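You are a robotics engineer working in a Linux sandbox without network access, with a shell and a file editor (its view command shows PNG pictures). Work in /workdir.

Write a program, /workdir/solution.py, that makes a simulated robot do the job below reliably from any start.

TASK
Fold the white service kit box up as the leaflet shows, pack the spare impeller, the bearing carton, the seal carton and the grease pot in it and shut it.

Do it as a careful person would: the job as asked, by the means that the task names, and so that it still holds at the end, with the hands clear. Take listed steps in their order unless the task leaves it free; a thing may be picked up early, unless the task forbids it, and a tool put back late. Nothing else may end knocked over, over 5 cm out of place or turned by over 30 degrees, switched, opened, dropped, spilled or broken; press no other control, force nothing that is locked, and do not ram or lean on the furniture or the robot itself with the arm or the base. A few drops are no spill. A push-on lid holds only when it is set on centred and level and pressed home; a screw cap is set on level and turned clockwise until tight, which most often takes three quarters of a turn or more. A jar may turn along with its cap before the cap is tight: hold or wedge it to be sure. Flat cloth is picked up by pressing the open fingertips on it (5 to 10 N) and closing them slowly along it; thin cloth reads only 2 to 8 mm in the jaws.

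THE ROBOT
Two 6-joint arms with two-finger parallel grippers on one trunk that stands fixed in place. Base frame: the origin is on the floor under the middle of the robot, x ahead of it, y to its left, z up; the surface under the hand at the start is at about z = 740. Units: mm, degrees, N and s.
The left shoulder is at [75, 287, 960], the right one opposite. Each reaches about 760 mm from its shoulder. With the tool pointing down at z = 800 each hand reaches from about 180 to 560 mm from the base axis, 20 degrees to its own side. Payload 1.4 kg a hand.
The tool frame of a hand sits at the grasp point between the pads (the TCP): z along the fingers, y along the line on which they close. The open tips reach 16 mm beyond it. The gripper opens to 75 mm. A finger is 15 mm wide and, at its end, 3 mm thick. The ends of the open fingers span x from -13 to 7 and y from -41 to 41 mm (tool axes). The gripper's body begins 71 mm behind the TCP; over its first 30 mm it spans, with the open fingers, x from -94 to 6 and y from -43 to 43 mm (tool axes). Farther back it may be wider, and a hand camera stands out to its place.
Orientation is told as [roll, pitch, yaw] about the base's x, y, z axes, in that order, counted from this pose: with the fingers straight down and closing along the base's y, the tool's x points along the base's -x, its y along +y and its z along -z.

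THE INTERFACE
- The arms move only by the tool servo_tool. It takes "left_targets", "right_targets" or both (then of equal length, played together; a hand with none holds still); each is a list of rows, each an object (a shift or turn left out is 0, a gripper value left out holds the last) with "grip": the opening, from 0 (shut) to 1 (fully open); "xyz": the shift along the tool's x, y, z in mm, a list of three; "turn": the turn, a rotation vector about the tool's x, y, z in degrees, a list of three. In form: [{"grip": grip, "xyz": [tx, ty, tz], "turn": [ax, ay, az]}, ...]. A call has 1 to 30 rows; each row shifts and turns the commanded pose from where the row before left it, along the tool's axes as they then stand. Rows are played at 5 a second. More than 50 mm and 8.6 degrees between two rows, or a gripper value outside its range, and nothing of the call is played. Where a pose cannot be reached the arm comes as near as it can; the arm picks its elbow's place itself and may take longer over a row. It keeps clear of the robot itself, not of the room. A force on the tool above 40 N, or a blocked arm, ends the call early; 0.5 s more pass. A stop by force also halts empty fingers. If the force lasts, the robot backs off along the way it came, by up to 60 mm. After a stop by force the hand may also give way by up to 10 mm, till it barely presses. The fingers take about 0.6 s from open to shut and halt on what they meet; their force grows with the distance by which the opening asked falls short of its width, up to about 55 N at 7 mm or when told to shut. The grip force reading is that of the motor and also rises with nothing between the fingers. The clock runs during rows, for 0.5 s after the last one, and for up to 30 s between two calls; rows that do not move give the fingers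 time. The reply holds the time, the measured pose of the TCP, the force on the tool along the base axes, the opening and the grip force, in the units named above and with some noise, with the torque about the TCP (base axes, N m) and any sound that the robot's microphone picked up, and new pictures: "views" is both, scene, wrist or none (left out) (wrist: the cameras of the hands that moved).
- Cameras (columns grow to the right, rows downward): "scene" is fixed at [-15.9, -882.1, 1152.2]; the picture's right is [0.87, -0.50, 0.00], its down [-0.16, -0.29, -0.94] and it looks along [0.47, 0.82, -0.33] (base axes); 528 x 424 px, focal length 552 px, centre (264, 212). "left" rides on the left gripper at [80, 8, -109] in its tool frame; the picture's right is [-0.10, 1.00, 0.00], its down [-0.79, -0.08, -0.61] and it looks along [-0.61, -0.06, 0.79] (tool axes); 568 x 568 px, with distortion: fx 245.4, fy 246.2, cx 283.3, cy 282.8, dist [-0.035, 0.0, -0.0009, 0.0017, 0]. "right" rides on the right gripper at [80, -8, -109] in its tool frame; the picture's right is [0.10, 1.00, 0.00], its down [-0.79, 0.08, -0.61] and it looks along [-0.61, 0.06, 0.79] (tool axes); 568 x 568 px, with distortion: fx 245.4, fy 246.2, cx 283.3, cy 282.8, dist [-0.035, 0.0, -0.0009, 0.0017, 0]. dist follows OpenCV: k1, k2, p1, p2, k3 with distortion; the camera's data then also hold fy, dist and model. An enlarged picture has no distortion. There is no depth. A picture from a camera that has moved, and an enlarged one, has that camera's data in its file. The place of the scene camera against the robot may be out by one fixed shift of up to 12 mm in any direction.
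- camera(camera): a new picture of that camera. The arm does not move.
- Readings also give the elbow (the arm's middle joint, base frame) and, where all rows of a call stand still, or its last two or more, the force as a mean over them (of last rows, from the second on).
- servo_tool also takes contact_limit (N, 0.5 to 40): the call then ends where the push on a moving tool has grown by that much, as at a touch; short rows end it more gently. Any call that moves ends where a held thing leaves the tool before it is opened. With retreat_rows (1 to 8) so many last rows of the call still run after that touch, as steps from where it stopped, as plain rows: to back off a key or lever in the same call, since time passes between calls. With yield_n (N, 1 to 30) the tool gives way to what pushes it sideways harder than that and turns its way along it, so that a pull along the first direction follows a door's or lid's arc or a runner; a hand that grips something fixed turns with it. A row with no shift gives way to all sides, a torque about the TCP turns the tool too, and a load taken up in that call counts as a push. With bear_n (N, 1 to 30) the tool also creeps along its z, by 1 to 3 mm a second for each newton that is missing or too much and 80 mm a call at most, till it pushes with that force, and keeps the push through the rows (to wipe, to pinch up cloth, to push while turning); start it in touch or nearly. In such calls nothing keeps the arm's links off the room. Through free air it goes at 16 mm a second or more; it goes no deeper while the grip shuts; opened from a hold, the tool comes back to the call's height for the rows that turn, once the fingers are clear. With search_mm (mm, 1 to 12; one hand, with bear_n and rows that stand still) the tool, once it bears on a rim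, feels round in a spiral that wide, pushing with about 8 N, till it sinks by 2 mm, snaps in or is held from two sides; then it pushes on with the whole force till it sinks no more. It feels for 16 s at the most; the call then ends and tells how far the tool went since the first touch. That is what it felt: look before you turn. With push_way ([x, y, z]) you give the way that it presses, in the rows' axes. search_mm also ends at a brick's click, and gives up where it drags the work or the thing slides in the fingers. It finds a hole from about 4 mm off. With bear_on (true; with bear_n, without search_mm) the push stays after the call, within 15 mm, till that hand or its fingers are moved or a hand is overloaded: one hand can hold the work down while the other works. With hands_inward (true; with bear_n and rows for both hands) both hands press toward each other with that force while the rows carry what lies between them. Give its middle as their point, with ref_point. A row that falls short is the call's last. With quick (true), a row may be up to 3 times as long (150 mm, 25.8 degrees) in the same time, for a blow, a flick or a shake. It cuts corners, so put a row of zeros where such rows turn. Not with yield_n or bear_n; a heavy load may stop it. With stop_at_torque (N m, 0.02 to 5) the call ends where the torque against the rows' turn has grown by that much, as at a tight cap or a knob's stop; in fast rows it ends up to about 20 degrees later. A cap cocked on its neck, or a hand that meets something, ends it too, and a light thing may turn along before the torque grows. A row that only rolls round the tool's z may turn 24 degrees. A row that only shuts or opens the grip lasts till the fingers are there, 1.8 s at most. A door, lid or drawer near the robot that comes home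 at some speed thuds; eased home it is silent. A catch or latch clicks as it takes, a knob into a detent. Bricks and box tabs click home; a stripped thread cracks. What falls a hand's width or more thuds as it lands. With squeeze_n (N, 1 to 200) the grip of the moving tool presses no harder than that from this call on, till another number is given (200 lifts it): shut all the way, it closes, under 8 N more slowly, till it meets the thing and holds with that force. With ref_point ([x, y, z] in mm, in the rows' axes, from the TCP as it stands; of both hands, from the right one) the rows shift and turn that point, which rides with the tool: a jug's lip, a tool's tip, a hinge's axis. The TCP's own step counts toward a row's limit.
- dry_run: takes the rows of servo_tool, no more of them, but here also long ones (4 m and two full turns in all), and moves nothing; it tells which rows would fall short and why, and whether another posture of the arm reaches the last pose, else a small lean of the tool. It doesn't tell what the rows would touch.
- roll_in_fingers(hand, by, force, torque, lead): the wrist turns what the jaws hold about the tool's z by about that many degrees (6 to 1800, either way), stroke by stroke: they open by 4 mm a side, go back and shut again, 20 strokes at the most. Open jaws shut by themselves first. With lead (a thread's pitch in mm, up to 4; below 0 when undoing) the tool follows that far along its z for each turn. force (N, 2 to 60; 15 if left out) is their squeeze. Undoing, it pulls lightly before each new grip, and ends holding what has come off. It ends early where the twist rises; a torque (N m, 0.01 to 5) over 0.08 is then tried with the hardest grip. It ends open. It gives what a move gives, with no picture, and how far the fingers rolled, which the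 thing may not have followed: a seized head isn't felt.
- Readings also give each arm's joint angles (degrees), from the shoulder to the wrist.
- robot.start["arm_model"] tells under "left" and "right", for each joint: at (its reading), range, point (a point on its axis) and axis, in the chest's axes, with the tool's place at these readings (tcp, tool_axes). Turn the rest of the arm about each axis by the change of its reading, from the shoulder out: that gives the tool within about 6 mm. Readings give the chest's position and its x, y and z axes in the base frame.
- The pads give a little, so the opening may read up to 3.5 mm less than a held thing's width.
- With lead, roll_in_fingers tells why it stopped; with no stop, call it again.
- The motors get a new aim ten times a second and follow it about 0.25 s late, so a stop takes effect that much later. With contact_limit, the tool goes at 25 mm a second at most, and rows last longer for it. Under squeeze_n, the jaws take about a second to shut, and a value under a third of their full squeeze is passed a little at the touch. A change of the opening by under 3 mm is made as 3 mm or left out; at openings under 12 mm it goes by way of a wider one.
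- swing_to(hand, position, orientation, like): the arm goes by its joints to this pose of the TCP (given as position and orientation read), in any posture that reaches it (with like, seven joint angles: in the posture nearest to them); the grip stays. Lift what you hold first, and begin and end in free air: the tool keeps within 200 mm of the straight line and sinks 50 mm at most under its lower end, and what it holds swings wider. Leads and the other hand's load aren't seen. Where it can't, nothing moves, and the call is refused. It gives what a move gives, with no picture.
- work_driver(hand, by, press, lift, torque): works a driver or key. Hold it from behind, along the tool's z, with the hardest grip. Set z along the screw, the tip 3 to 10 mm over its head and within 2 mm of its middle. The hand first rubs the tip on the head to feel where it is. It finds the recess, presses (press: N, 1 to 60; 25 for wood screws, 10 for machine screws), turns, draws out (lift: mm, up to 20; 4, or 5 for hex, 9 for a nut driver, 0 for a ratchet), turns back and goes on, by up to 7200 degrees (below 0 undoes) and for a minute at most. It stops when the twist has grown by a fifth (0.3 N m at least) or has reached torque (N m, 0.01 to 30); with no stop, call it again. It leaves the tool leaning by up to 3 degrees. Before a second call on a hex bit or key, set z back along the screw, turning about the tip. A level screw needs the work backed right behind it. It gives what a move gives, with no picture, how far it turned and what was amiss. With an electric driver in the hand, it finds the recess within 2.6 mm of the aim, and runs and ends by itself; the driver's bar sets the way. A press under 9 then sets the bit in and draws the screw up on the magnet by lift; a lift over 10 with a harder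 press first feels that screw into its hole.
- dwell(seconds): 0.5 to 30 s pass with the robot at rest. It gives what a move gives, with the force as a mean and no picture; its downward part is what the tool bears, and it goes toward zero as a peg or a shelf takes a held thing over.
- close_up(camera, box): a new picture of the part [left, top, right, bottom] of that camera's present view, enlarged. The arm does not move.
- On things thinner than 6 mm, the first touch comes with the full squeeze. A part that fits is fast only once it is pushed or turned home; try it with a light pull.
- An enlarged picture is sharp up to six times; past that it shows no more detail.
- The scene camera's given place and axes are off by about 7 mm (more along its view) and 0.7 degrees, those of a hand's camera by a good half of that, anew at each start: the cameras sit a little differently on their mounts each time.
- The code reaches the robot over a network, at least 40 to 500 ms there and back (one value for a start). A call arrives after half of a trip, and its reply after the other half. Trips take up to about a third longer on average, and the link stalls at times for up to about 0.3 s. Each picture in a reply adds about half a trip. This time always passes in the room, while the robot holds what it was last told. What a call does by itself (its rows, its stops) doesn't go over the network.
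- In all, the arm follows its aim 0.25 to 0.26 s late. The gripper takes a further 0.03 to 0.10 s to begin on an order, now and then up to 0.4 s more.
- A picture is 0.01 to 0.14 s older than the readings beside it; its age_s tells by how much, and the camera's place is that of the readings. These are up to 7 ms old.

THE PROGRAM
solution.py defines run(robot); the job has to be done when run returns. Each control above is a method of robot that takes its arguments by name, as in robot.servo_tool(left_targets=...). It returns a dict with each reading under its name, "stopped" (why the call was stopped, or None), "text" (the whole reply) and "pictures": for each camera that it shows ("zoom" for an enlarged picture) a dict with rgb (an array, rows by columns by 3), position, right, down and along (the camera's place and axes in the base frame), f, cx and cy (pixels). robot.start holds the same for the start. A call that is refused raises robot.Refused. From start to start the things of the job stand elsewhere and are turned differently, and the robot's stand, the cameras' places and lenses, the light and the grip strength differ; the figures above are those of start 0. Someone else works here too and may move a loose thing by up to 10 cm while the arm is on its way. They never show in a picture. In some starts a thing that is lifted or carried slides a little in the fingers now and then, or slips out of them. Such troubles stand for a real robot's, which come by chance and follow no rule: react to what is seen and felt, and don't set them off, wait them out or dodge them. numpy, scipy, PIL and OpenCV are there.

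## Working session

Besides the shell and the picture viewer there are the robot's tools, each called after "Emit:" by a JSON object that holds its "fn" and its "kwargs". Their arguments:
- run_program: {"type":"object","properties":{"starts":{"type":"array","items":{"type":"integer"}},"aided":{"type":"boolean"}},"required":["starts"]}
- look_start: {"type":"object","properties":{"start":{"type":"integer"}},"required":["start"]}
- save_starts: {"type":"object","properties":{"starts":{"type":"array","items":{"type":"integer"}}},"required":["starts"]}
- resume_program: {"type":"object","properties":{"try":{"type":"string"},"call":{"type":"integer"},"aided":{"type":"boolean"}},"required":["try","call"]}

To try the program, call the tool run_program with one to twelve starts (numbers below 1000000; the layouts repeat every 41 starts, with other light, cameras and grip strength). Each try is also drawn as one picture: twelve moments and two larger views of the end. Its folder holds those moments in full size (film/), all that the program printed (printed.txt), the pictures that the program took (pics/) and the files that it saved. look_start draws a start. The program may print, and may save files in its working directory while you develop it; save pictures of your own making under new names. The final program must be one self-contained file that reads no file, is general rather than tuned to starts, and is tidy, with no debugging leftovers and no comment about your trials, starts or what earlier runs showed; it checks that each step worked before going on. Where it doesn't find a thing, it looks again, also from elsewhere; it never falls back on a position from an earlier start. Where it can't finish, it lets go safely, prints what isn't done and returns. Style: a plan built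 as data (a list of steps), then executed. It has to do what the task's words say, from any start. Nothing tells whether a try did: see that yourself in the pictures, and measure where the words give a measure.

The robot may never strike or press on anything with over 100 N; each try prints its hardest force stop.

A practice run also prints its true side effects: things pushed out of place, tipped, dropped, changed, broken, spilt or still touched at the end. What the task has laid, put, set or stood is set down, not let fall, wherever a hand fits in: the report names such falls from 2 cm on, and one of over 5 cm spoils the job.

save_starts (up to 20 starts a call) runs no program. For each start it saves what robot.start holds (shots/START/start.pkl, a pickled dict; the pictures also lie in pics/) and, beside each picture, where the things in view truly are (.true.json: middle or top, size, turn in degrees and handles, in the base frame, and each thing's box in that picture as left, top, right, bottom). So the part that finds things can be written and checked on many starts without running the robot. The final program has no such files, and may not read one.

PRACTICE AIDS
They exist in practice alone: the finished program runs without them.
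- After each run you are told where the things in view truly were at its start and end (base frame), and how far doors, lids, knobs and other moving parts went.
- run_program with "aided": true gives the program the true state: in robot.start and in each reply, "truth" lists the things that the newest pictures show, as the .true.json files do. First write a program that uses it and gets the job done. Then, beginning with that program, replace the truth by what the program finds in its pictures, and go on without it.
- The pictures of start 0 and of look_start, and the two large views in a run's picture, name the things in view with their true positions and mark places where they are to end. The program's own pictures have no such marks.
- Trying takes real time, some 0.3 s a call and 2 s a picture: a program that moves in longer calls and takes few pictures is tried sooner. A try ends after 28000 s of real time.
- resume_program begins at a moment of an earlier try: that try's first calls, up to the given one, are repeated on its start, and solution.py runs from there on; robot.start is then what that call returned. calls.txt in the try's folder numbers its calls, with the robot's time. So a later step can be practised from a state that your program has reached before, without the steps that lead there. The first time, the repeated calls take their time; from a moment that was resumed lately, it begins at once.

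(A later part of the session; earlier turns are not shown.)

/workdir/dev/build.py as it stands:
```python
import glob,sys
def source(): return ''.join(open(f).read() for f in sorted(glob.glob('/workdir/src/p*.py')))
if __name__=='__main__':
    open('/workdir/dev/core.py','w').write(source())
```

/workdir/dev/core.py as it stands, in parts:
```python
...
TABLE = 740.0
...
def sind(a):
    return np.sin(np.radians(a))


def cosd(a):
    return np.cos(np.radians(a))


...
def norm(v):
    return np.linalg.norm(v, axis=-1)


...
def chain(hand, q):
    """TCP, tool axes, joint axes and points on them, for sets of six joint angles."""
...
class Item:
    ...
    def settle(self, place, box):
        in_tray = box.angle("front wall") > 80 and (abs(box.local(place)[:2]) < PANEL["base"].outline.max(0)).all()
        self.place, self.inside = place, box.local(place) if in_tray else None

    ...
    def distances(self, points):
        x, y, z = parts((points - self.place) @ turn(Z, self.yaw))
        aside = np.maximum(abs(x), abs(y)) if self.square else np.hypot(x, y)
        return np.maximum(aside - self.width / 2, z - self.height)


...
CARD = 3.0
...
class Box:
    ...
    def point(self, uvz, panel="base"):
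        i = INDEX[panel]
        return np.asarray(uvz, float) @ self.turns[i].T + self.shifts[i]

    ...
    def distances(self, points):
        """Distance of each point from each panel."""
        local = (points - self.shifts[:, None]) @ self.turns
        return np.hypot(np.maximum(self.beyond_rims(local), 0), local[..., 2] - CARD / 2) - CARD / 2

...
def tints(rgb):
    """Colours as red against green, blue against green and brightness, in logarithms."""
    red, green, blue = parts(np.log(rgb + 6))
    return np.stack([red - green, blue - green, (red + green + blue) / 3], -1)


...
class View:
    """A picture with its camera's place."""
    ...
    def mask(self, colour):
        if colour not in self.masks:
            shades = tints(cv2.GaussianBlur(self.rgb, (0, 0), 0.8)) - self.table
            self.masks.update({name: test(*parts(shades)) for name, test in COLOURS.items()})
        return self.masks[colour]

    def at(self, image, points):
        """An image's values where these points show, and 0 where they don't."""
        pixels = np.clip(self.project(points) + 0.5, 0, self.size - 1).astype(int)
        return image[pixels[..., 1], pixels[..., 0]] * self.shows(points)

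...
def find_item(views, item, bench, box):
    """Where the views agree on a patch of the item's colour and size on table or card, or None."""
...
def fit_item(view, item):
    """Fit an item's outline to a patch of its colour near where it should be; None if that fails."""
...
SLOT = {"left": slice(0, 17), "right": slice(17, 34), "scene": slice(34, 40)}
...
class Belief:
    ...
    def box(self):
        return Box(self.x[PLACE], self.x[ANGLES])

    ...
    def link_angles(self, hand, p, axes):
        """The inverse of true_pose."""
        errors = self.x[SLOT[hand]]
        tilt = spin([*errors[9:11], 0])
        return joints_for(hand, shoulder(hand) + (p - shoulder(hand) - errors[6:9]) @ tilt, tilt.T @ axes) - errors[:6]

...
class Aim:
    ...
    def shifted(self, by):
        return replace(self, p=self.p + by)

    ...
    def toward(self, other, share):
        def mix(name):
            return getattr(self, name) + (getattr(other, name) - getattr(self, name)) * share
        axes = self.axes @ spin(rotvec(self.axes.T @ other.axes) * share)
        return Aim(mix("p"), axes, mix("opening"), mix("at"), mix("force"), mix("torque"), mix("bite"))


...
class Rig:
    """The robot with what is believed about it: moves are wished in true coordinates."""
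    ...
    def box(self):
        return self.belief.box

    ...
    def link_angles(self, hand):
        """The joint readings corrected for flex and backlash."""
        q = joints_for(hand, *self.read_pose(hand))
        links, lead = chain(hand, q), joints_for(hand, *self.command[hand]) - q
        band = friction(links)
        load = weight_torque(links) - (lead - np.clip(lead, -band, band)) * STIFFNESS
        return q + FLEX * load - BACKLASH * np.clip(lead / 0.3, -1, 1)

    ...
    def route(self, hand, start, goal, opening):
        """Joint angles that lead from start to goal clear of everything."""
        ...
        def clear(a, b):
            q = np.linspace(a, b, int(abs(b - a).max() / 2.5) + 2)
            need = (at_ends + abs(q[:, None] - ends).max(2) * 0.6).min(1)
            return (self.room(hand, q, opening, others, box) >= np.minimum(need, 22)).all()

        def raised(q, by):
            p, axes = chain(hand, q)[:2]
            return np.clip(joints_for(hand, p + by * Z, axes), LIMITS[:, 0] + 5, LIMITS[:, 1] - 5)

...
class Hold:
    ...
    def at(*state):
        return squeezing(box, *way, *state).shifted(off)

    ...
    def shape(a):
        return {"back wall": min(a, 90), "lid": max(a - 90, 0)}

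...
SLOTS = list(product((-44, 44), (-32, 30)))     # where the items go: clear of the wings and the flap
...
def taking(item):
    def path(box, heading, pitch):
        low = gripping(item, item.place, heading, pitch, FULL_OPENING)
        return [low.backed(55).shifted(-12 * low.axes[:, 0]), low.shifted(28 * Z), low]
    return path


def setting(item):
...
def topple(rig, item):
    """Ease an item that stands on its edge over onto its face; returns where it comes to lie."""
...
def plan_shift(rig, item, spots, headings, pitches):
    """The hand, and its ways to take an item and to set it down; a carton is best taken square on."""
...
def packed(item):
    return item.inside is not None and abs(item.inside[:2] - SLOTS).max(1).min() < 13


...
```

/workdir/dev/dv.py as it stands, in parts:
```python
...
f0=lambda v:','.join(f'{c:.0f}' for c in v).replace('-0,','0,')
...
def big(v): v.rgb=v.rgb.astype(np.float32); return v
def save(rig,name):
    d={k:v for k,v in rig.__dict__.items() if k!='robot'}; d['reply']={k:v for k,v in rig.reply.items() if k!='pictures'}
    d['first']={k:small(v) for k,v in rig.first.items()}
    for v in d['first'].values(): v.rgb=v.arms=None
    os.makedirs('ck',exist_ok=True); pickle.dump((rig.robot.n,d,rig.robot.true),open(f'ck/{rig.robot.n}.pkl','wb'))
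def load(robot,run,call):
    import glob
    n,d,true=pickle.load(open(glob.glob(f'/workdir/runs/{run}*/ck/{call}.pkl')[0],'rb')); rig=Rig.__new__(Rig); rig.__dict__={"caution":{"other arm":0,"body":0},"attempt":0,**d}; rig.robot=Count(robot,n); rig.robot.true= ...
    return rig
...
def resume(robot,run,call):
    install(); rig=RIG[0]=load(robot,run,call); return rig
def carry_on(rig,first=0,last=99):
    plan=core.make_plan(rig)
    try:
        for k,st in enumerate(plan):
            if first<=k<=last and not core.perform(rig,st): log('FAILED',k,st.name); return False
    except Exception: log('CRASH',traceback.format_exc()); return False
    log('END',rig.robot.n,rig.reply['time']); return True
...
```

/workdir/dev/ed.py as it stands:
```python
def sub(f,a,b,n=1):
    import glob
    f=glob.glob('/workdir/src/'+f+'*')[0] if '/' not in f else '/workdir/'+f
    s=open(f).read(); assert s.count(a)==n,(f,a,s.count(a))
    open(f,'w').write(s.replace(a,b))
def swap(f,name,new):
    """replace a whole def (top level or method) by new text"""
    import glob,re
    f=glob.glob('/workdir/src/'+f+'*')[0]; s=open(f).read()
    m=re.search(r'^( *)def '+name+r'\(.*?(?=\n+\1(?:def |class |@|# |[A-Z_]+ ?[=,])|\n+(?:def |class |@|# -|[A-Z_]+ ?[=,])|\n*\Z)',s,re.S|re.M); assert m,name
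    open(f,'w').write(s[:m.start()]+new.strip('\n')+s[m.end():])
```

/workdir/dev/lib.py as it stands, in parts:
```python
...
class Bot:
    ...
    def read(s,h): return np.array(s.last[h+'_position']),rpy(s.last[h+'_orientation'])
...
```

View /tmp/m.png

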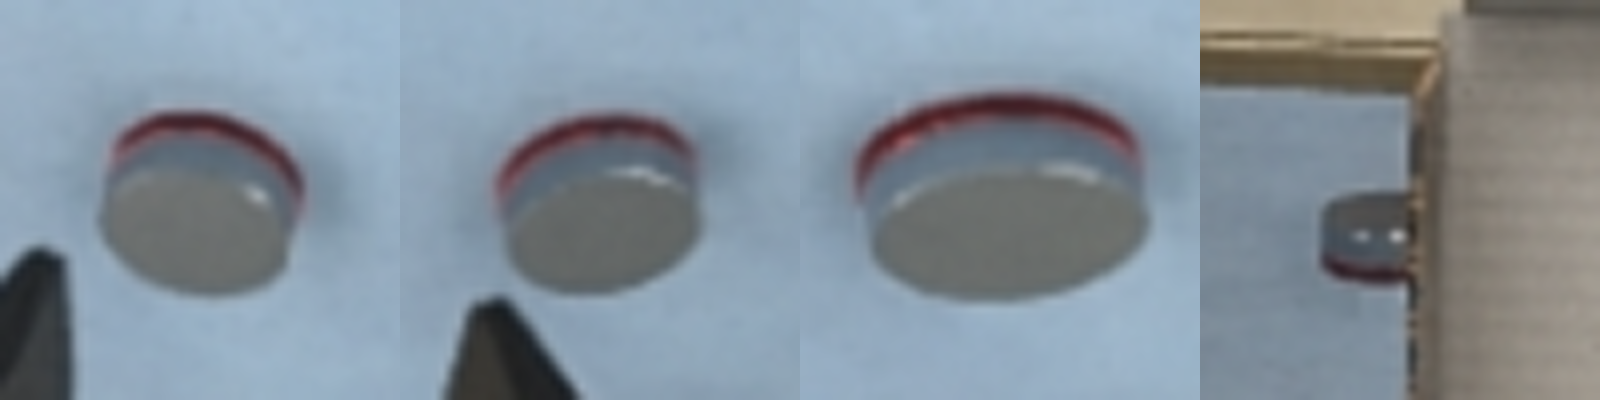

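```bash
cd /workdir; cat > /tmp/e2.py <<'E'
import sys; sys.path.insert(0,'/workdir/dev')
from ed import sub
sub('p1','''    foot: float = 0.0
    place:''','''    foot: float = 0.0
    underside: str = None       # its colour from below, if that is another
    place:''')
sub('p1','''    def top(self, share):
        """Points on its top''','''    def looks(self):
        """The ways in which it may show: as it did and, once it has gone missing, turned over."""
        return [self] + [replace(self, colour=self.underside, underside=self.colour)] * bool(self.missed and self.underside)

    def top(self, share):
        """Points on its top''')
sub('p1','''    def settle(self, place, box):
''','''    def settle(self, place, box, look=None):
        self.colour, self.underside = (look or self).colour, (look or self).underside
''')
sub('p1','False, foot=13)]','False, 13, "tin")]')
sub('p2','''    "red": lambda red, blue, light: (red > 0.5) & (blue > -0.4)}''','''    "red": lambda red, blue, light: (red > 0.5) & (blue > -0.4),
    "tin": lambda red, blue, light: (abs(red - 0.13) < 0.09) & (abs(blue + 0.13) < 0.09) & (abs(light + 0.6) < 0.35)}''')
sub('p2','''    """Where the views agree on a patch of the item's colour and size on table or card, or None."""''',
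'''    """How well the views agree on a patch of the item's colour and size on table or card, and where; 0 if nowhere."""''')
sub('p2','''    return points[scores.argmax()] * [1, 1, 0] + TABLE * Z if len(points) else None
''','''    if not len(points):
        return 0, None
    return scores.max() * (0.5 if item.colour == "tin" else 1), points[scores.argmax()] * [1, 1, 0] + TABLE * Z
''')
sub('p5','''            place = find_item(views, item, rig.bench, rig.box)
            if place is not None:
                item.settle(place + Z * CARD * (rig.box.distances(place[None] + CARD * Z).min() < 2), rig.box)
''','''            score, place, look = max(((*find_item(views, look, rig.bench, rig.box), look) for look in item.looks()), key=lambda found: found[0])
            if score:
                item.settle(place + Z * CARD * (rig.box.distances(place[None] + CARD * Z).min() < 2), rig.box, look)
''')
sub('p5','''    seen = fit_item(view, item)
    if seen is None:
        if item.missed and (standing := fit_item(view, replace(item, on_edge=True))):
            return item.settle(topple(rig, standing), rig.box)
        if item.inside''','''    looks = item.looks() + [replace(look, on_edge=True) for look in item.looks() if item.missed]
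    seen = next(filter(None, (fit_item(view, look) for look in looks)), None)
    if seen is not None and seen.on_edge:
        return item.settle(topple(rig, seen), rig.box)
    if seen is None:
        if item.inside''')
sub('p5','''    item.settle(seen.place, rig.box)
    item.yaw += turned''','''    item.settle(seen.place, rig.box, seen)
    item.yaw += turned''')
sub('p5','''    """Ease an item that stands on its edge over onto its face; returns where it comes to lie."""''',
'''    """Ease an item that stands on its edge over onto its face, with a rising push lest it slide; returns where it comes to lie."""''')
sub('p5','((-35, 40), (-35, 0), (item.height, 0), (item.height, 40))]','((-35, 40), (-35, -14), (item.height, 7), (item.height, 40))]')
sub('p3','''        if clear(start, goal):
            return [start, goal]
        random = np.random.default_rng(0)
        for attempt in range(150):
            lift, scatter = (30, 70, 120, 180)[attempt % 4], min(attempt // 4, 6) * np.array([4, 2, 2, 4, 4, 6])
            path = [start] + [raised(q + random.normal(size=6) * scatter, lift) for q in (start, goal)] + [goal]
            if all(''','''        def detour(attempt):
            lift, scatter = (30, 70, 120, 180)[attempt % 4], min(attempt // 4, 6) * np.array([4, 2, 2, 4, 4, 6])
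            return [start] + [raised(q + random.normal(size=6) * scatter, lift) for q in (start, goal)] + [goal]

        def exposure(path):
            """How long and how far a carried thing could fall."""
            p = chain(hand, np.concatenate([np.linspace(a, b, 8) for a, b in zip(path, path[1:])]))[0]
            return norm(np.diff(p, axis=0)) @ (p[1:, 2] - TABLE * (p[1:, 0] > self.bench.edge + 20))

        if clear(start, goal):
            return [start, goal]
        random = np.random.default_rng(0)
        paths = map(detour, range(300 if hand in self.held else 150))
        for path in sorted(paths, key=exposure) if hand in self.held else paths:
            if all(''')
sub('p3','''aims[-1].toward(aim, 1), step=45, swing=8, rest=1)''','''aims[-1].toward(aim, 1), step=20 if hand in self.held else 45, swing=8, rest=1)''')
E
python3 /tmp/e2.py; python3 dev/build.py; grep -n "find_item" src/*.py; cat > /tmp/t2.py <<'E'
import sys,json,time; sys.path.insert(0,'/workdir/dev')
from dv import *
class R:
    start={}; Refused=Exception
for run,call in (('099_start88',619),('099_start89',630),('099_start88',600),('099_start88',581)):
  try: rig=load(R(),run,call)
  except Exception as e: print(run,call,e); continue
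  item=[i for i in rig.items if not packed(i)][0]; box=rig.box
  spots=[tuple(box.point([*s,CARD])) for s in SLOTS]
  spots=[s for s in spots if all(t is item or t.distances(np.array(s))>item.width/2+3 for t in rig.items)]
  hand,(heading,pitch),(spot,*way)=plan_shift(rig,item,spots,box.place[2]+np.arange(0,360,90 if item.square else 30),(0,15))
  low=taking(item)(box,heading,pitch)[2]; a=low.shifted(40*Z); b=setting(item)(box,np.array(spot),*way)[0]
  q=[rig.belief.link_angles(hand,x.tcp,x.axes)+rig.belief.x[SLOT[hand]][:6] for x in (a,b)]
  for held in ({}, {hand:a}):
    rig.held=held; t=time.time(); path=rig.route(hand,*q,item.width); t=time.time()-t
    p=chain(hand,np.concatenate([np.linspace(a_,b_,4)[:-1] for a_,b_ in zip(path,path[1:])]+[path[-1:]]))[0]
    print(run,item.name,hand,int(rig.bench.edge),f'{t:.1f}s',' '.join(f0(x-[0,0,756]) for x in p))
E
python3 /tmp/t2.py
```

```text
src/p2_sight.py:193:def find_item(views, item, bench, box):
src/p5_packing.py:133:            score, place, look = max(((*find_item(views, look, rig.bench, rig.box), look) for look in item.looks()), key=lambda found: found[0])
099_start88 grease pot right 232 0.1s 450,-451,40 502,-472,109 533,-488,186 540,-497,263 576,-311,269 542,-126,280 442,34,296 446,29,221 441,17,149 428,0,83
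099_start88 grease pot right 232 0.9s 450,-451,40 505,-359,103 527,-246,179 510,-132,264 489,-92,264 468,-55,270 447,-17,283 449,-5,217 442,1,149 428,0,83
099_start89 grease pot right 228 0.3s 360,-471,39 397,-522,81 419,-577,137 423,-630,205 560,-385,181 546,-105,174 378,144,185 405,96,146 422,45,111 430,-8,81
099_start89 grease pot right 228 1.5s 360,-471,39 403,-493,87 440,-509,145 469,-517,211 537,-321,210 547,-106,219 443,151,231 451,98,172 446,44,121 430,-8,81
099_start88 seal carton right 232 0.1s 358,-448,40 414,-502,118 444,-548,213 446,-584,318 533,-386,306 528,-167,306 428,35,325 409,41,230 377,27,148 339,-5,84
099_start88 seal carton right 232 0.8s 358,-448,40 433,-403,80 492,-341,134 529,-268,202 515,-170,223 472,-81,245 405,-8,266 392,4,202 368,5,140 339,-5,84
099_start88 bearing carton left 232 0.0s 358,517,35 358,518,45 358,518,55 358,517,65 430,382,80 456,228,95 425,56,108 425,56,98 425,56,88 425,56,78
099_start88 bearing carton left 232 0.2s 358,517,35 370,506,39 381,494,43 393,482,47 435,356,65 447,229,83 425,87,99 425,77,92 425,67,85 425,56,78
```

```bash
cd /workdir; cat > /tmp/t3.py <<'E'
import sys,json,time; sys.path.insert(0,'/workdir/dev')
from dv import *
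import inspect as I, textwrap
src=textwrap.dedent(I.getsource(Rig.route))
src=src.replace('''    return [start] + [raised(q + random.normal(size=6) * scatter, lift) for q in (start, goal)] + [goal]''','''    along = random.uniform(0, 0.45, (2, 1)) * (goal - start) * [[1], [-1]]
        return [start] + [raised(q + random.normal(size=6) * scatter, lift) for q in ends + along] + [goal]''').replace('range(300 if','range(N if')
exec(src,core.__dict__); Rig.route=core.route; core.N=int(sys.argv[1])
exec(open('/tmp/t2.py').read().replace('({}, {hand:a})','({hand:a},)'))
E
python3 /tmp/t3.py 300; python3 /tmp/t3.py 1500
```

```text
099_start88 grease pot right 232 0.7s 450,-451,40 521,-389,92 564,-310,149 574,-223,206 571,-175,217 564,-125,230 550,-74,244 519,-47,187 478,-22,133 428,0,83
099_start89 grease pot right 228 1.6s 360,-471,39 381,-460,96 391,-445,157 387,-427,218 449,-276,252 443,-114,281 376,45,310 404,36,234 422,18,157 430,-8,81
099_start88 seal carton right 232 0.8s 358,-448,40 419,-422,94 469,-373,160 498,-307,237 496,-230,249 476,-153,264 440,-81,283 417,-45,214 382,-18,147 339,-5,84
099_start88 bearing carton left 232 0.2s 358,517,35 384,481,49 406,442,63 423,402,78 448,315,87 456,221,95 444,121,103 439,99,95 433,78,86 425,56,78
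099_start88 grease pot right 232 3.0s 450,-451,40 512,-411,65 565,-359,98 607,-299,136 624,-206,143 621,-104,155 593,0,173 545,3,131 489,2,100 428,0,83
099_start89 grease pot right 228 5.7s 360,-471,39 425,-416,90 485,-340,151 525,-228,222 525,-155,239 509,-79,258 477,-5,278 471,-3,205 454,-4,139 430,-8,81
099_start88 seal carton right 232 3.6s 358,-448,40 404,-409,70 441,-362,106 468,-308,148 508,-245,193 516,-170,241 492,-97,288 458,-47,219 406,-15,149 339,-5,84
099_start88 bearing carton left 232 1.1s 358,517,35 401,436,38 423,346,43 423,255,49 448,212,63 467,166,79 480,116,94 455,99,87 438,81,82 425,56,78
```

```bash
cd /workdir; cat > /tmp/t4.py <<'E'
import sys,json; sys.path.insert(0,'/workdir/dev')
from dv import *
from PIL import Image
class R:
    start={}; Refused=Exception
rig=load(R(),'099_start88',637); pot=rig.items[3]; pot.underside='tin'; print(pot)
def view(name):
    j=json.load(open(f'/workdir/runs/099_start88/pics/{name}.json')); j['rgb']=np.array(Image.open(f'/workdir/runs/099_start88/pics/{name}.png').convert('RGB'))
    v=View(j); v.table=rig.first[name[4:]].table; v.arms=np.zeros(v.rgb.shape[:2],bool)
    if 'scene' not in name: v.arms[300:]=True
    return v
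V=[view(n) for n in '860_left 861_right 862_scene 864_left 866_right 868_left 870_right 872_left 874_right'.split()]
for k in (3,5,7,9):
    print(k,[find_item(V[:k],l,rig.bench,rig.box) for l in pot.looks()])
np.set_printoptions(precision=2)
pot.missed+=(np.array([583,-469,740]),np.array([600,-469,740]),np.array([570,-469,740]))
for k in (3,5,7,9):
    print(k,[find_item(V[:k],l,rig.bench,rig.box) for l in pot.looks()])
for v in (V[1],V[4],V[6],V[8]):
    l=replace(pot.looks()[1],place=np.array([583,-469,740.])); s=fit_item(v,l); print(s and s.place, fit_item(v,replace(pot,place=l.place)))
Image.fromarray(np.hstack([(v.mask('tin')*255).astype(np.uint8) for v in (V[0],V[1],V[4])])).save('/tmp/m.png')
E
python3 /tmp/t4.py
```

```text
Item(name='grease pot', colour='red', width=45, height=18, square=False, foot=13, underside='tin', place=None, yaw=np.float64(60.0), inside=None, missed=(array([ 453.5, -451. ,  740. ]),), on_edge=False)
3 [(0, None), (np.float32(0.37054127), array([ 604., -468.,  740.]))]
5 [(0, None), (np.float32(0.75893307), array([ 608., -468.,  740.]))]
7 [(0, None), (np.float32(0.7636237), array([320., -40., 740.]))]
9 [(0, None), (np.float32(0.96089196), array([ 612., -468.,  740.]))]
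3 [(0, None), (np.float32(0.3632255), array([464., -32., 740.]))]
5 [(0, None), (np.float32(0.43546134), array([460.,  60., 740.]))]
7 [(0, None), (np.float32(0.7636237), array([320., -40., 740.]))]
9 [(0, None), (np.float32(0.7636237), array([320., -40., 740.]))]
[ 613.28 -469.14  740.  ] None
[ 613.65 -467.68  740.  ] None
None None
[ 622.52 -478.83  740.  ] None
```

```bash
cd /workdir; cat > /tmp/e3.py <<'E'
import sys; sys.path.insert(0,'/workdir/dev')
from ed import sub
sub('p2','''        scores += patch * cv2.filter2D(table + card, -1, ring) - 0.5 * cv2.filter2D(table, -1, disc)
''','''        ground = 0.6 * table if item.colour == "tin" else table + card        # shaded card looks like tin
        scores += patch * cv2.filter2D(ground, -1, ring) - 0.5 * cv2.filter2D(table, -1, disc)
''')
sub('p2','''    if not len(points):
        return 0, None
    return scores.max() * (0.5 if item.colour == "tin" else 1), points[scores.argmax()] * [1, 1, 0] + TABLE * Z
''','''    return (scores.max(), points[scores.argmax()] * [1, 1, 0] + TABLE * Z) if len(points) else (0, None)
''')
E
python3 /tmp/e3.py; python3 dev/build.py; sed -i 's/pot.missed+=.*/pot.missed+=tuple(np.array([590+10*k,-469,740]) for k in range(5))/' /tmp/t4.py; python3 /tmp/t4.py; cat > solution.py <<'E'
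import sys; sys.path.insert(0,'/workdir/dev')
from dv import *
def run(robot):
    rig=resume(robot,'099_start88',637); rig.items[3].underside='tin'
    carry_on(rig,19,20)
E
```

```text
Item(name='grease pot', colour='red', width=45, height=18, square=False, foot=13, underside='tin', place=None, yaw=np.float64(60.0), inside=None, missed=(array([ 453.5, -451. ,  740. ]),), on_edge=False)
3 [(0, None), (np.float32(0.25788724), array([ 608., -468.,  740.]))]
5 [(0, None), (np.float32(0.7110466), array([ 612., -468.,  740.]))]
7 [(0, None), (np.float32(0.7110466), array([ 612., -468.,  740.]))]
9 [(0, None), (np.float32(0.9178784), array([ 612., -468.,  740.]))]
3 [(0, None), (np.float32(0.1683658), array([316., -40., 740.]))]
5 [(0, None), (np.float32(0.1683658), array([316., -40., 740.]))]
7 [(0, None), (np.float32(0.37465987), array([320., -40., 740.]))]
9 [(0, None), (np.float32(0.37465987), array([320., -40., 740.]))]
[ 613.28 -469.14  740.  ] None
[ 613.65 -467.68  740.  ] None
None None
[ 622.52 -478.83  740.  ] None
```

```bash
cd /workdir; cat > /tmp/e4.py <<'E'
import sys; sys.path.insert(0,'/workdir/dev')
from ed import sub
sub('p2','''        ground = 0.6 * table if item.colour == "tin" else table + card        # shaded card looks like tin
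        scores += patch * cv2.filter2D(ground, -1, ring) - 0.5 * cv2.filter2D(table, -1, disc)
''','''        scores += patch * cv2.filter2D(table + card, -1, ring) - 0.5 * cv2.filter2D(table, -1, disc)
''')
sub('p2','''# shadows lie there
''','''# shadows lie there
    if item.colour == "tin":
        scores *= 0.5 * (box.distances(points).min(0) > 25)                         # shaded card looks the same
''')
E
python3 /tmp/e4.py; python3 dev/build.py; python3 /tmp/t4.py
```

```text
Item(name='grease pot', colour='red', width=45, height=18, square=False, foot=13, underside='tin', place=None, yaw=np.float64(60.0), inside=None, missed=(array([ 453.5, -451. ,  740. ]),), on_edge=False)
3 [(0, None), (np.float32(0.37054127), array([ 604., -468.,  740.]))]
5 [(0, None), (np.float32(0.75893307), array([ 608., -468.,  740.]))]
7 [(0, None), (np.float32(0.75893307), array([ 608., -468.,  740.]))]
9 [(0, None), (np.float32(0.96089196), array([ 612., -468.,  740.]))]
3 [(0, None), (np.float32(0.2129049), array([ 584., -700.,  740.]))]
5 [(0, None), (np.float32(0.2129049), array([ 584., -700.,  740.]))]
7 [(0, None), (np.float32(0.2129049), array([ 584., -700.,  740.]))]
9 [(0, None), (np.float32(0.2129049), array([ 584., -700.,  740.]))]
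[ 613.28 -469.14  740.  ] None
[ 613.65 -467.68  740.  ] None
None None
[ 622.52 -478.83  740.  ] None
```

Emit:
{"fn": "resume_program", "kwargs": {"try": "099_start88", "call": 637, "aided": true}}

```text
start 88: the program ran to its end; ended at 1715 s after 144 calls; force stops 0; side effects: none; picture: runs/101_start88/film.png
truly, at the start (base frame, mm): white service kit box middle [405.0, 146.0, 741.0], turned 161.0 degrees; spare impeller middle [472.0, 438.0, 749.0], turned -32.0 degrees; white service kit box inside top [405.0, 145.0, 743.0], turned 161.0 degrees; bearing carton middle [663.0, 285.0, 748.0], turned 91.0 degrees; seal carton middle [286.0, -243.0, 749.0], turned 90.0 degrees; grease pot middle [435.0, -305.0, 749.0], turned 11.0 degrees; white service kit box right lid wing middle [227.0, -27.0, 741.0], turned to 0.0 degrees (shut 90.0, open 0.0); white service kit box lid middle [333.0, -61.0, 741.0], turned to 0.0 degrees (shut 90.0, open 0.0); white service kit box right side middle [290.0, 186.0, 741.0], turned to 0.0 degrees (shut 90.0, open 0.0); white service kit box right front ear middle [327.0, 293.0, 741.0], turned to -0.0 degrees (shut 90.0, open 0.0); white service kit box lid flap middle [299.0, -158.0, 741.0], turned to 0.0 degrees (shut 90.0, open 0.0); white service kit box right back ear middle [253.0, 81.0, 741.0], turned to 0.0 degrees (shut 90.0, open 0.0); white service kit box front wall middle [443.0, 252.0, 741.0], turned to -0.0 degrees (shut 90.0, open 0.0); white service kit box back wall middle [368.0, 40.0, 741.0], turned to -0.0 degrees (shut 90.0, open 0.0); white service kit box wall top middle [452.0, 279.0, 741.0], turned to -0.0 degrees (shut 90.0, open 0.0); white service kit box inner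 wall middle [461.0, 306.0, 741.0], turned to -0.0 degrees (shut 90.0, open 0.0)
truly, at the end (base frame, mm): white service kit box middle [391.0, 31.0, 741.0], turned -176.0 degrees; spare impeller middle [340.0, 58.0, 752.0], turned -28.0 degrees; white service kit box inside top [391.0, 29.0, 743.0], turned -176.0 degrees; bearing carton middle [427.0, 65.0, 751.0], turned 4.0 degrees; seal carton middle [346.0, 0.0, 752.0], turned 5.0 degrees; grease pot middle [396.0, -464.0, 749.0], turned 39.0 degrees; white service kit box lid flap middle [403.0, -141.0, 943.0], turned to 55.3 degrees (shut 90.0, open 0.0); white service kit box right lid wing middle [309.0, -113.0, 860.0], turned to 89.3 degrees (shut 90.0, open 0.0); white service kit box lid middle [402.0, -124.0, 850.0], turned to 30.1 degrees (shut 90.0, open 0.0); white service kit box wall top middle [385.0, 114.0, 793.0], turned to 83.4 degrees (shut 90.0, open 0.0); white service kit box left lid wing middle [493.0, -100.0, 860.0], turned to 89.8 degrees (shut 90.0, open 0.0); white service kit box front wall middle [385.0, 117.0, 767.0], turned to 89.5 degrees (shut 90.0, open 0.0); white service kit box inner wall middle [385.0, 110.0, 768.0], turned to 95.8 degrees (shut 90.0, open 0.0); white service kit box right back ear middle [329.0, -57.0, 768.0], turned to 90.0 degrees (shut 90.0, open 0.0); white service kit box back wall middle [399.0, -76.0, 758.0], turned to 39.0 degrees (shut 90.0, open 0.0); white service kit box right side middle [294.0, 24.0, 767.0], turned to 88.8 degrees (shut 90.0, open 0.0)
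truly, parts that move: white service kit box right lid wing turns from 90 (shut) to 0 (open) degrees: 0 at the start, 0 to 152.7 on the way, 89.3 at the end; white service kit box lid turns from 90 (shut) to 0 (open) degrees: 0 at the start, -0.8 to 68.9 on the way, 30.1 at the end; white service kit box right side turns from 90 (shut) to 0 (open) degrees: 0 at the start, 0 to 146.8 on the way, 88.8 at the end; white service kit box right front ear turns from 90 (shut) to 0 (open) degrees: -0 at the start, -27.9 to 154.6 on the way, 89.9 at the end; white service kit box lid flap turns from 90 (shut) to 0 (open) degrees: 0 at the start, -21.7 to 96.7 on the way, 55.3 at the end; white service kit box right back ear turns from 90 (shut) to 0 (open) degrees: 0 at the start, -27.9 to 155.6 on the way, 90 at the end; white service kit box front wall turns from 90 (shut) to 0 (open) degrees: -0 at the start, -0.1 to 90.5 on the way, 89.5 at the end; white service kit box back wall turns from 90 (shut) to 0 (open) degrees: -0 at the start, -0.6 to 90.5 on the way, 39 at the end
```

```bash
cd /workdir; d=$(ls -d runs/* | tail -1); echo $d; grep -v " travel \|shut_lid" $d/log.txt | cut -c1-150 | head -60
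```

```text
runs/101_start88
STEP 637 pack the grease pot
  choose ('right', ((-19.4), 0, 40))
644 topple r@-167,503,74 e-1,0,-2 r0,0,-1 F-1,0,2 w0/42
ITEM 644 grea r none @584,-454,740 d1,15 y-40 tilt180
ITEM 646 grea r off26 @578,-479,740 d-5,-10 y-40 tilt180
ITEM 648 grea r off8 @570,-478,740 d-13,-9 y-40 tilt180
649 shift_ite r@-152,511,21 e4,-1,-7 r0,-1,1 F-2,1,0 w75/0
650 shift_ite r@-153,512,-5 e3,-1,-5 r-1,-1,1 F0,0,-7 w75/0
651 shift_ite r@-153,512,-5 e3,-1,-5 r-1,-1,1 F-3,0,-5 w75/0
652 shift_ite r@-157,512,-4 e-1,-1,-4 r0,0,1 F-1,0,-3 w44/16
653 shift_ite r@-155,514,36 e1,1,-4 r0,0,1 F0,0,1 w44/16 gre582,-468,788,101,180
655 set_down r@25,499,9 e0,2,-3 r0,0,-1 F2,0,-1 w44/16 gre402,-466,761,39,180
656 set_down r@31,497,-2 e6,0,-2 r0,-1,-1 F-1,2,-6 w44/16 gre396,-464,749,39,179
657 set_down r@31,496,-2 e6,-1,-2 r0,-1,-1 F-1,2,-6 w44/16
658 set_down r@36,496,-1 e11,-1,-1 r0,-2,-1 F-2,3,-9 w58/0
659 set_down r@24,502,41 e-1,4,1 r1,0,-1 F0,0,2 w59/0
ITEM 660 grea r none False False
SEEN 663 t1543 s0.87 RFE=90/94 @391,31,-176 d-5,-6,-1
ITEM 668 grea l none False False
SAYS 672 pack the grease pot: the grease pot is out of reach
SEEN 674 t1554 s0.85 RFE=90/94 @391,31,-176 d-6,-7,-1
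ITEM 679 grea l none False False
ITEM 685 grea l none False False
  choose ('left', (20, 27, -60))
ITEM 691 grea l none False False
SAYS 691 pack the grease pot: the grease pot can't be made out
692 let_go l@-266,-652,49 e0,-1,-1 r0,0,1 F1,0,-1 w0/41
693 let_go l@-264,-653,46 e1,-1,-4 r0,0,1 F0,1,-1 w14/0
694 let_go l@-231,-638,86 e-3,2,1 r0,0,-1 F2,2,1 w14/0
SEEN 697 t1592 s0.84 RFE=90/94 @391,31,-176 d-6,-6,-1
ITEM 702 grea l none False False
SAYS 706 pack the grease pot: the grease pot is out of reach
SEEN 708 t1606 s0.85 RFE=90/94 @391,31,-176 d-6,-5,-1
ITEM 713 grea l none False False
ITEM 719 grea r none False False
ITEM 725 grea l none False False
ITEM 731 grea l none False False
ITEM 737 grea l none False False
SAYS 741 pack the grease pot: the grease pot is out of reach
SEEN 743 t1660 s0.87 RFE=90/94 @391,31,-176 d-6,-6,-1
  choose ('left', (30, 27, -60))
ITEM 748 grea l none False False
SAYS 748 pack the grease pot: the grease pot can't be made out
749 let_go l@-328,-63,50 e-2,1,-1 r0,0,0 F-3,2,-1 w0/42
750 let_go l@-328,-61,49 e0,2,-2 r0,0,-0 F-3,2,0 w14/0
751 let_go l@-296,-47,86 e-4,-1,-0 r0,0,0 F4,-3,1 w14/0
SEEN 754 t1682 s0.83 RFE=90/94 @391,31,-176 d-6,-6,-1
SAYS 757 pack the grease pot: the grease pot is out of reach
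SEEN 759 t1682 s0.84 RFE=90/94 @391,31,-176 d-6,-6,-1
ITEM 764 grea r none False False
SAYS 768 pack the grease pot: the grease pot is out of reach
SEEN 770 t1694 s0.85 RFE=90/94 @391,31,-176 d-6,-6,-1
  choose ('left', (-30, 35, -90))
ITEM 775 grea l none False False
SAYS 775 pack the grease pot: the grease pot can't be made out
776 let_go l@-314,-48,50 e-3,-2,-2 r0,0,1 F-3,0,-1 w0/41
777 let_go l@-315,-49,47 e-1,-1,-4 r0,-1,0 F-4,1,-1 w14/0
778 let_go l@-283,-63,92 e1,5,0 r0,0,-1 F3,-1,0 w14/0
SEEN 781 t1714 s0.85 RFE=90/94 @391,31,-176 d-6,-6,-1
FAILED 19 pack the grease pot
```

```bash
cd /workdir; ls runs/101_start88/obs | head -30 | tr '\n' ' '; cat > /tmp/t5.py <<'E'
import sys,json; sys.path.insert(0,'/workdir/dev')
from dv import *
from PIL import Image
import glob
np.set_printoptions(precision=2)
out=[]
for f in sorted(glob.glob('/workdir/runs/101_start88/obs/item*.pkl'))[:5]:
    v,item,t=pickle.load(open(f,'rb')); v=big(v)
    item=replace(item,colour='tin',underside='red',on_edge=False)
    ring = item.place + np.array([(45 * cosd(a), 45 * sind(a), 0) for a in range(0, 360, 5)])
    shade = (tints(v.rgb) - v.table * [1, 1, 0]) @ [-1, 1, 1]
    around = np.percentile(v.at(shade, ring), 60)
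    tb=np.r_[v.table[:2], around + .2]
    sh=tints(cv2.GaussianBlur(v.rgb,(0,0),.8))-tb
    print(f[-8:],item.place,tb-v.table,[np.median(v.at(sh[...,k],item.top(.4))).round(2) for k in range(3)], (s:=fit_item(v,item)) and s.place)
    w=copy(v); w.table=tb; w.masks={}
    out.append(np.vstack([cv2.resize(v.rgb.astype(np.uint8),(300,300)),cv2.resize(np.repeat(w.mask('tin')[...,None]*np.uint8(255),3,2),(300,300))]))
Image.fromarray(np.hstack(out)).save('/tmp/m.png')
E
python3 /tmp/t5.py
```

```text
0663.pkl 0674.pkl 0697.pkl 0708.pkl 0743.pkl 0754.pkl 0759.pkl 0770.pkl 0781.pkl item0642.pkl item0646.pkl item0648.pkl item0660.pkl item0668.pkl item0679.pkl item0685.pkl item0691.pkl item0702.pkl item0713.pkl item0719.pkl item0725.pkl item0731.pkl item0737.pkl item0748.pkl item0764.pkl item0775.pkl 0642.pkl [ 568. -476.  740.] [ 0.    0.   -0.24] [np.float64(0.14), np.float64(-0.12), np.float64(-0.21)] None
0646.pkl [ 583.88 -454.1   740.  ] [ 0.    0.   -0.15] [np.float64(-0.0), np.float64(0.0), np.float64(-0.45)] [ 577.57 -479.39  740.  ]
0648.pkl [ 577.57 -479.39  740.  ] [ 0.    0.   -0.18] [np.float64(0.11), np.float64(-0.11), np.float64(-0.48)] [ 569.53 -477.56  740.  ]
0660.pkl [ 388. -472.  740.] [ 0.    0.   -0.14] [np.float64(0.14), np.float64(-0.1), np.float64(0.44)] None
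0668.pkl [524. 700. 740.] [ 0.    0.   -0.04] [np.float64(-0.0), np.float64(-0.0), np.float64(-0.06)] None
```

View /tmp/m.png

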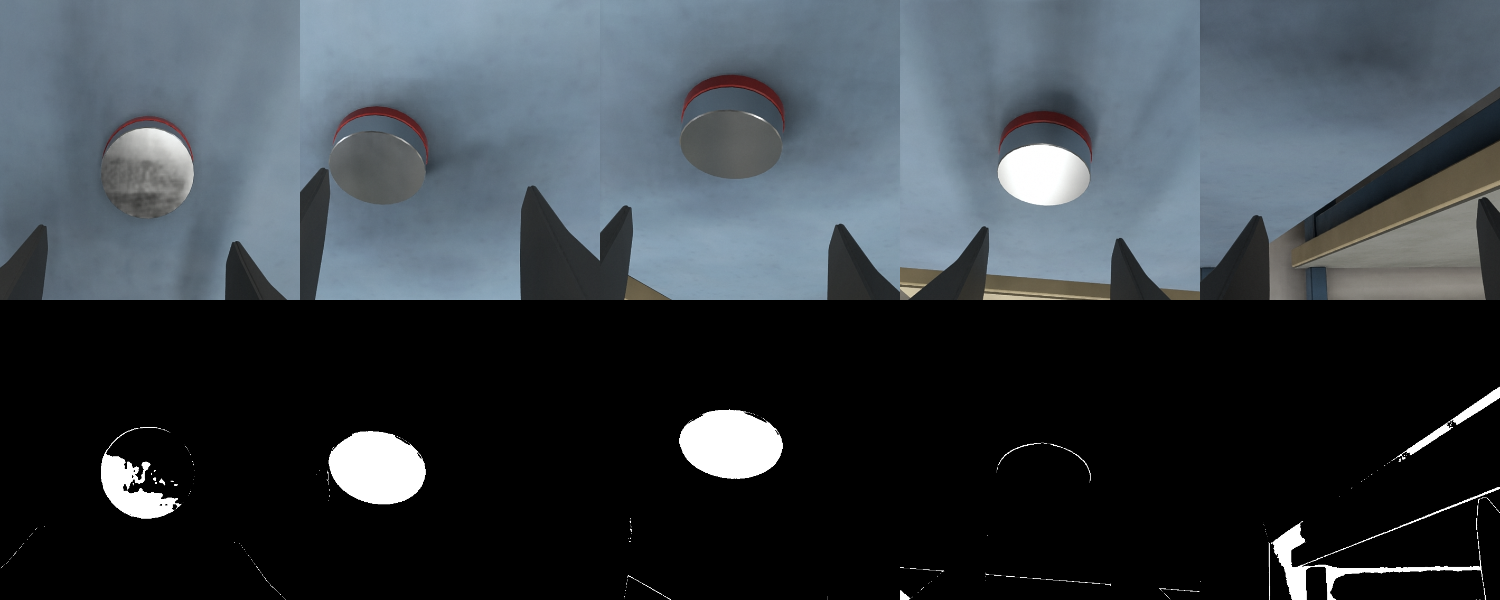

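```bash
cd /workdir; cat > /tmp/e5.py <<'E'
import sys; sys.path.insert(0,'/workdir/dev')
from ed import sub
sub('p2','''(abs(red - 0.13) < 0.09) & (abs(blue + 0.13) < 0.09) & (abs(light + 0.6) < 0.35)}''','''(abs(red - 0.15) < 0.11) & (abs(blue + 0.15) < 0.11) & (light > -1.1)}''')
sub('p2','''cv2.filter2D(table + card, -1, ring)''','''cv2.filter2D(table + card * (item.colour != "tin"), -1, ring)''')
sub('p2','''    if item.colour == "tin":
        scores *= 0.5 * (box.distances(points).min(0) > 25)                         # shaded card looks the same
''','''    if item.colour == "tin":        # it looks like card, so it is only told on bare table
        scores *= 0.5 * (box.distances(points).min(0) > 25)
''')
E
python3 /tmp/e5.py; python3 dev/build.py; python3 /tmp/t5.py; python3 /tmp/t4.py | head -9; ls runs/101_start88/pics/*.png | xargs -n1 basename | head -60 | tr '\n' ' '
```

```text
0642.pkl [ 568. -476.  740.] [ 0.    0.   -0.24] [np.float64(0.14), np.float64(-0.12), np.float64(-0.21)] [ 572.49 -478.96  740.  ]
0646.pkl [ 583.88 -454.1   740.  ] [ 0.    0.   -0.15] [np.float64(-0.0), np.float64(0.0), np.float64(-0.45)] [ 577.36 -479.45  740.  ]
0648.pkl [ 577.57 -479.39  740.  ] [ 0.    0.   -0.18] [np.float64(0.11), np.float64(-0.11), np.float64(-0.48)] [ 569.42 -477.49  740.  ]
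0660.pkl [ 388. -472.  740.] [ 0.    0.   -0.14] [np.float64(0.14), np.float64(-0.1), np.float64(0.44)] [ 382.35 -473.13  740.  ]
0668.pkl [524. 700. 740.] [ 0.    0.   -0.04] [np.float64(-0.0), np.float64(-0.0), np.float64(-0.06)] None
Item(name='grease pot', colour='red', width=45, height=18, square=False, foot=13, underside='tin', place=None, yaw=np.float64(60.0), inside=None, missed=(array([ 453.5, -451. ,  740. ]),), on_edge=False)
3 [(0, None), (np.float32(0.26579523), array([ 612., -468.,  740.]))]
5 [(0, None), (np.float32(0.6988926), array([ 612., -468.,  740.]))]
7 [(0, None), (np.float32(0.6988926), array([ 612., -468.,  740.]))]
9 [(0, None), (np.float32(0.92886555), array([ 612., -468.,  740.]))]
3 [(0, None), (np.float32(0.089949384), array([ 832., -460.,  740.]))]
5 [(0, None), (np.float32(0.004988972), array([ 616., -468.,  740.]))]
7 [(0, None), (np.float32(0.004988972), array([ 616., -468.,  740.]))]
9 [(0, None), (np.float32(0.009485266), array([ 624., -480.,  740.]))]
696_zoom.png 697_left.png 698_right.png 699_scene.png 701_zoom.png 705_zoom.png 707_zoom.png 719_zoom.png 721_zoom.png 722_zoom.png 723_left.png 724_right.png 725_scene.png 727_zoom.png 729_left.png 730_right.png 731_scene.png 732_zoom.png 733_zoom.png 734_left.png 735_right.png 736_scene.png 738_zoom.png 740_left.png 741_right.png 742_scene.png 744_zoom.png 746_left.png 747_right.png 748_scene.png 750_zoom.png 755_zoom.png 756_zoom.png 757_left.png 758_right.png 759_scene.png 761_zoom.png 763_left.png 764_right.png 765_scene.png 766_zoom.png 767_zoom.png 768_left.png 769_right.png 770_scene.png 772_zoom.png 774_left.png 775_right.png 776_scene.png 778_zoom.png 780_left.png 781_right.png 782_scene.png 784_zoom.png 786_left.png 787_right.png 788_scene.png 790_zoom.png 792_left.png 793_right.png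 xargs: basename: terminated by signal 13
```

```bash
cd /workdir; cat > /tmp/e6.py <<'E'
import sys; sys.path.insert(0,'/workdir/dev')
from ed import sub
sub('p2','''        scores += patch * cv2.filter2D(table + card * (item.colour != "tin"), -1, ring)''','''        ground = 0.55 * table if item.colour == "tin" else table + card
        scores += patch * cv2.filter2D(ground, -1, ring)''')
sub('p2','''scores *= 0.5 * (box.distances(points).min(0) > 25)''','''scores *= box.distances(points).min(0) > 25''')
E
python3 /tmp/e6.py; python3 dev/build.py; cat > /tmp/t6.py <<'E'
exec(open('/tmp/t4.py').read().split('V=[')[0].replace('099_start88/pics','101_start88/pics'))
np.set_printoptions(precision=2)
for n in (697,723,729,734):
    V=[view(f'{n+k}_{c}') for k,c in enumerate(('left','right','scene'))]
    pot.missed=(np.array([0,0,0.]),); print(n,[find_item(V,l,rig.bench,rig.box) for l in pot.looks()])
    pot.missed=(np.array([396,-464,740.]),np.array([610,-464,740.]))*3; print('  ',[find_item(V,l,rig.bench,rig.box) for l in pot.looks()])
E
python3 /tmp/t6.py; python3 /tmp/t4.py | sed -n 2,9p; uptime
```

```text
Item(name='grease pot', colour='red', width=45, height=18, square=False, foot=13, underside='tin', place=None, yaw=np.float64(60.0), inside=None, missed=(array([ 453.5, -451. ,  740. ]),), on_edge=False)
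697 [(0, None), (np.float32(0.0), array([312., 112., 740.]))]
   [(0, None), (np.float32(0.0), array([312., 112., 740.]))]
723 [(0, None), (np.float32(0.20204249), array([ 412., -464.,  740.]))]
   [(0, None), (np.float32(0.005455148), array([ 412., -464.,  740.]))]
729 [(0, None), (np.float32(0.21770154), array([ 412., -464.,  740.]))]
   [(0, None), (np.float32(0.0058779423), array([ 412., -464.,  740.]))]
734 [(0, None), (np.float32(0.21770154), array([ 412., -464.,  740.]))]
   [(0, None), (np.float32(0.0058779423), array([ 412., -464.,  740.]))]
3 [(0, None), (np.float32(0.0), array([308., 104., 740.]))]
5 [(0, None), (np.float32(0.5882263), array([ 612., -468.,  740.]))]
7 [(0, None), (np.float32(0.5882263), array([ 612., -468.,  740.]))]
9 [(0, None), (np.float32(0.76341885), array([ 612., -468.,  740.]))]
3 [(0, None), (np.float32(0.0), array([308., 104., 740.]))]
5 [(0, None), (np.float32(0.0037778686), array([ 616., -468.,  740.]))]
7 [(0, None), (np.float32(0.0037778686), array([ 616., -468.,  740.]))]
9 [(0, None), (np.float32(0.0056528687), array([ 616., -468.,  740.]))]
 00:35:37 up 19:38,  0 users,  load average: 0.90, 0.42, 0.25
```

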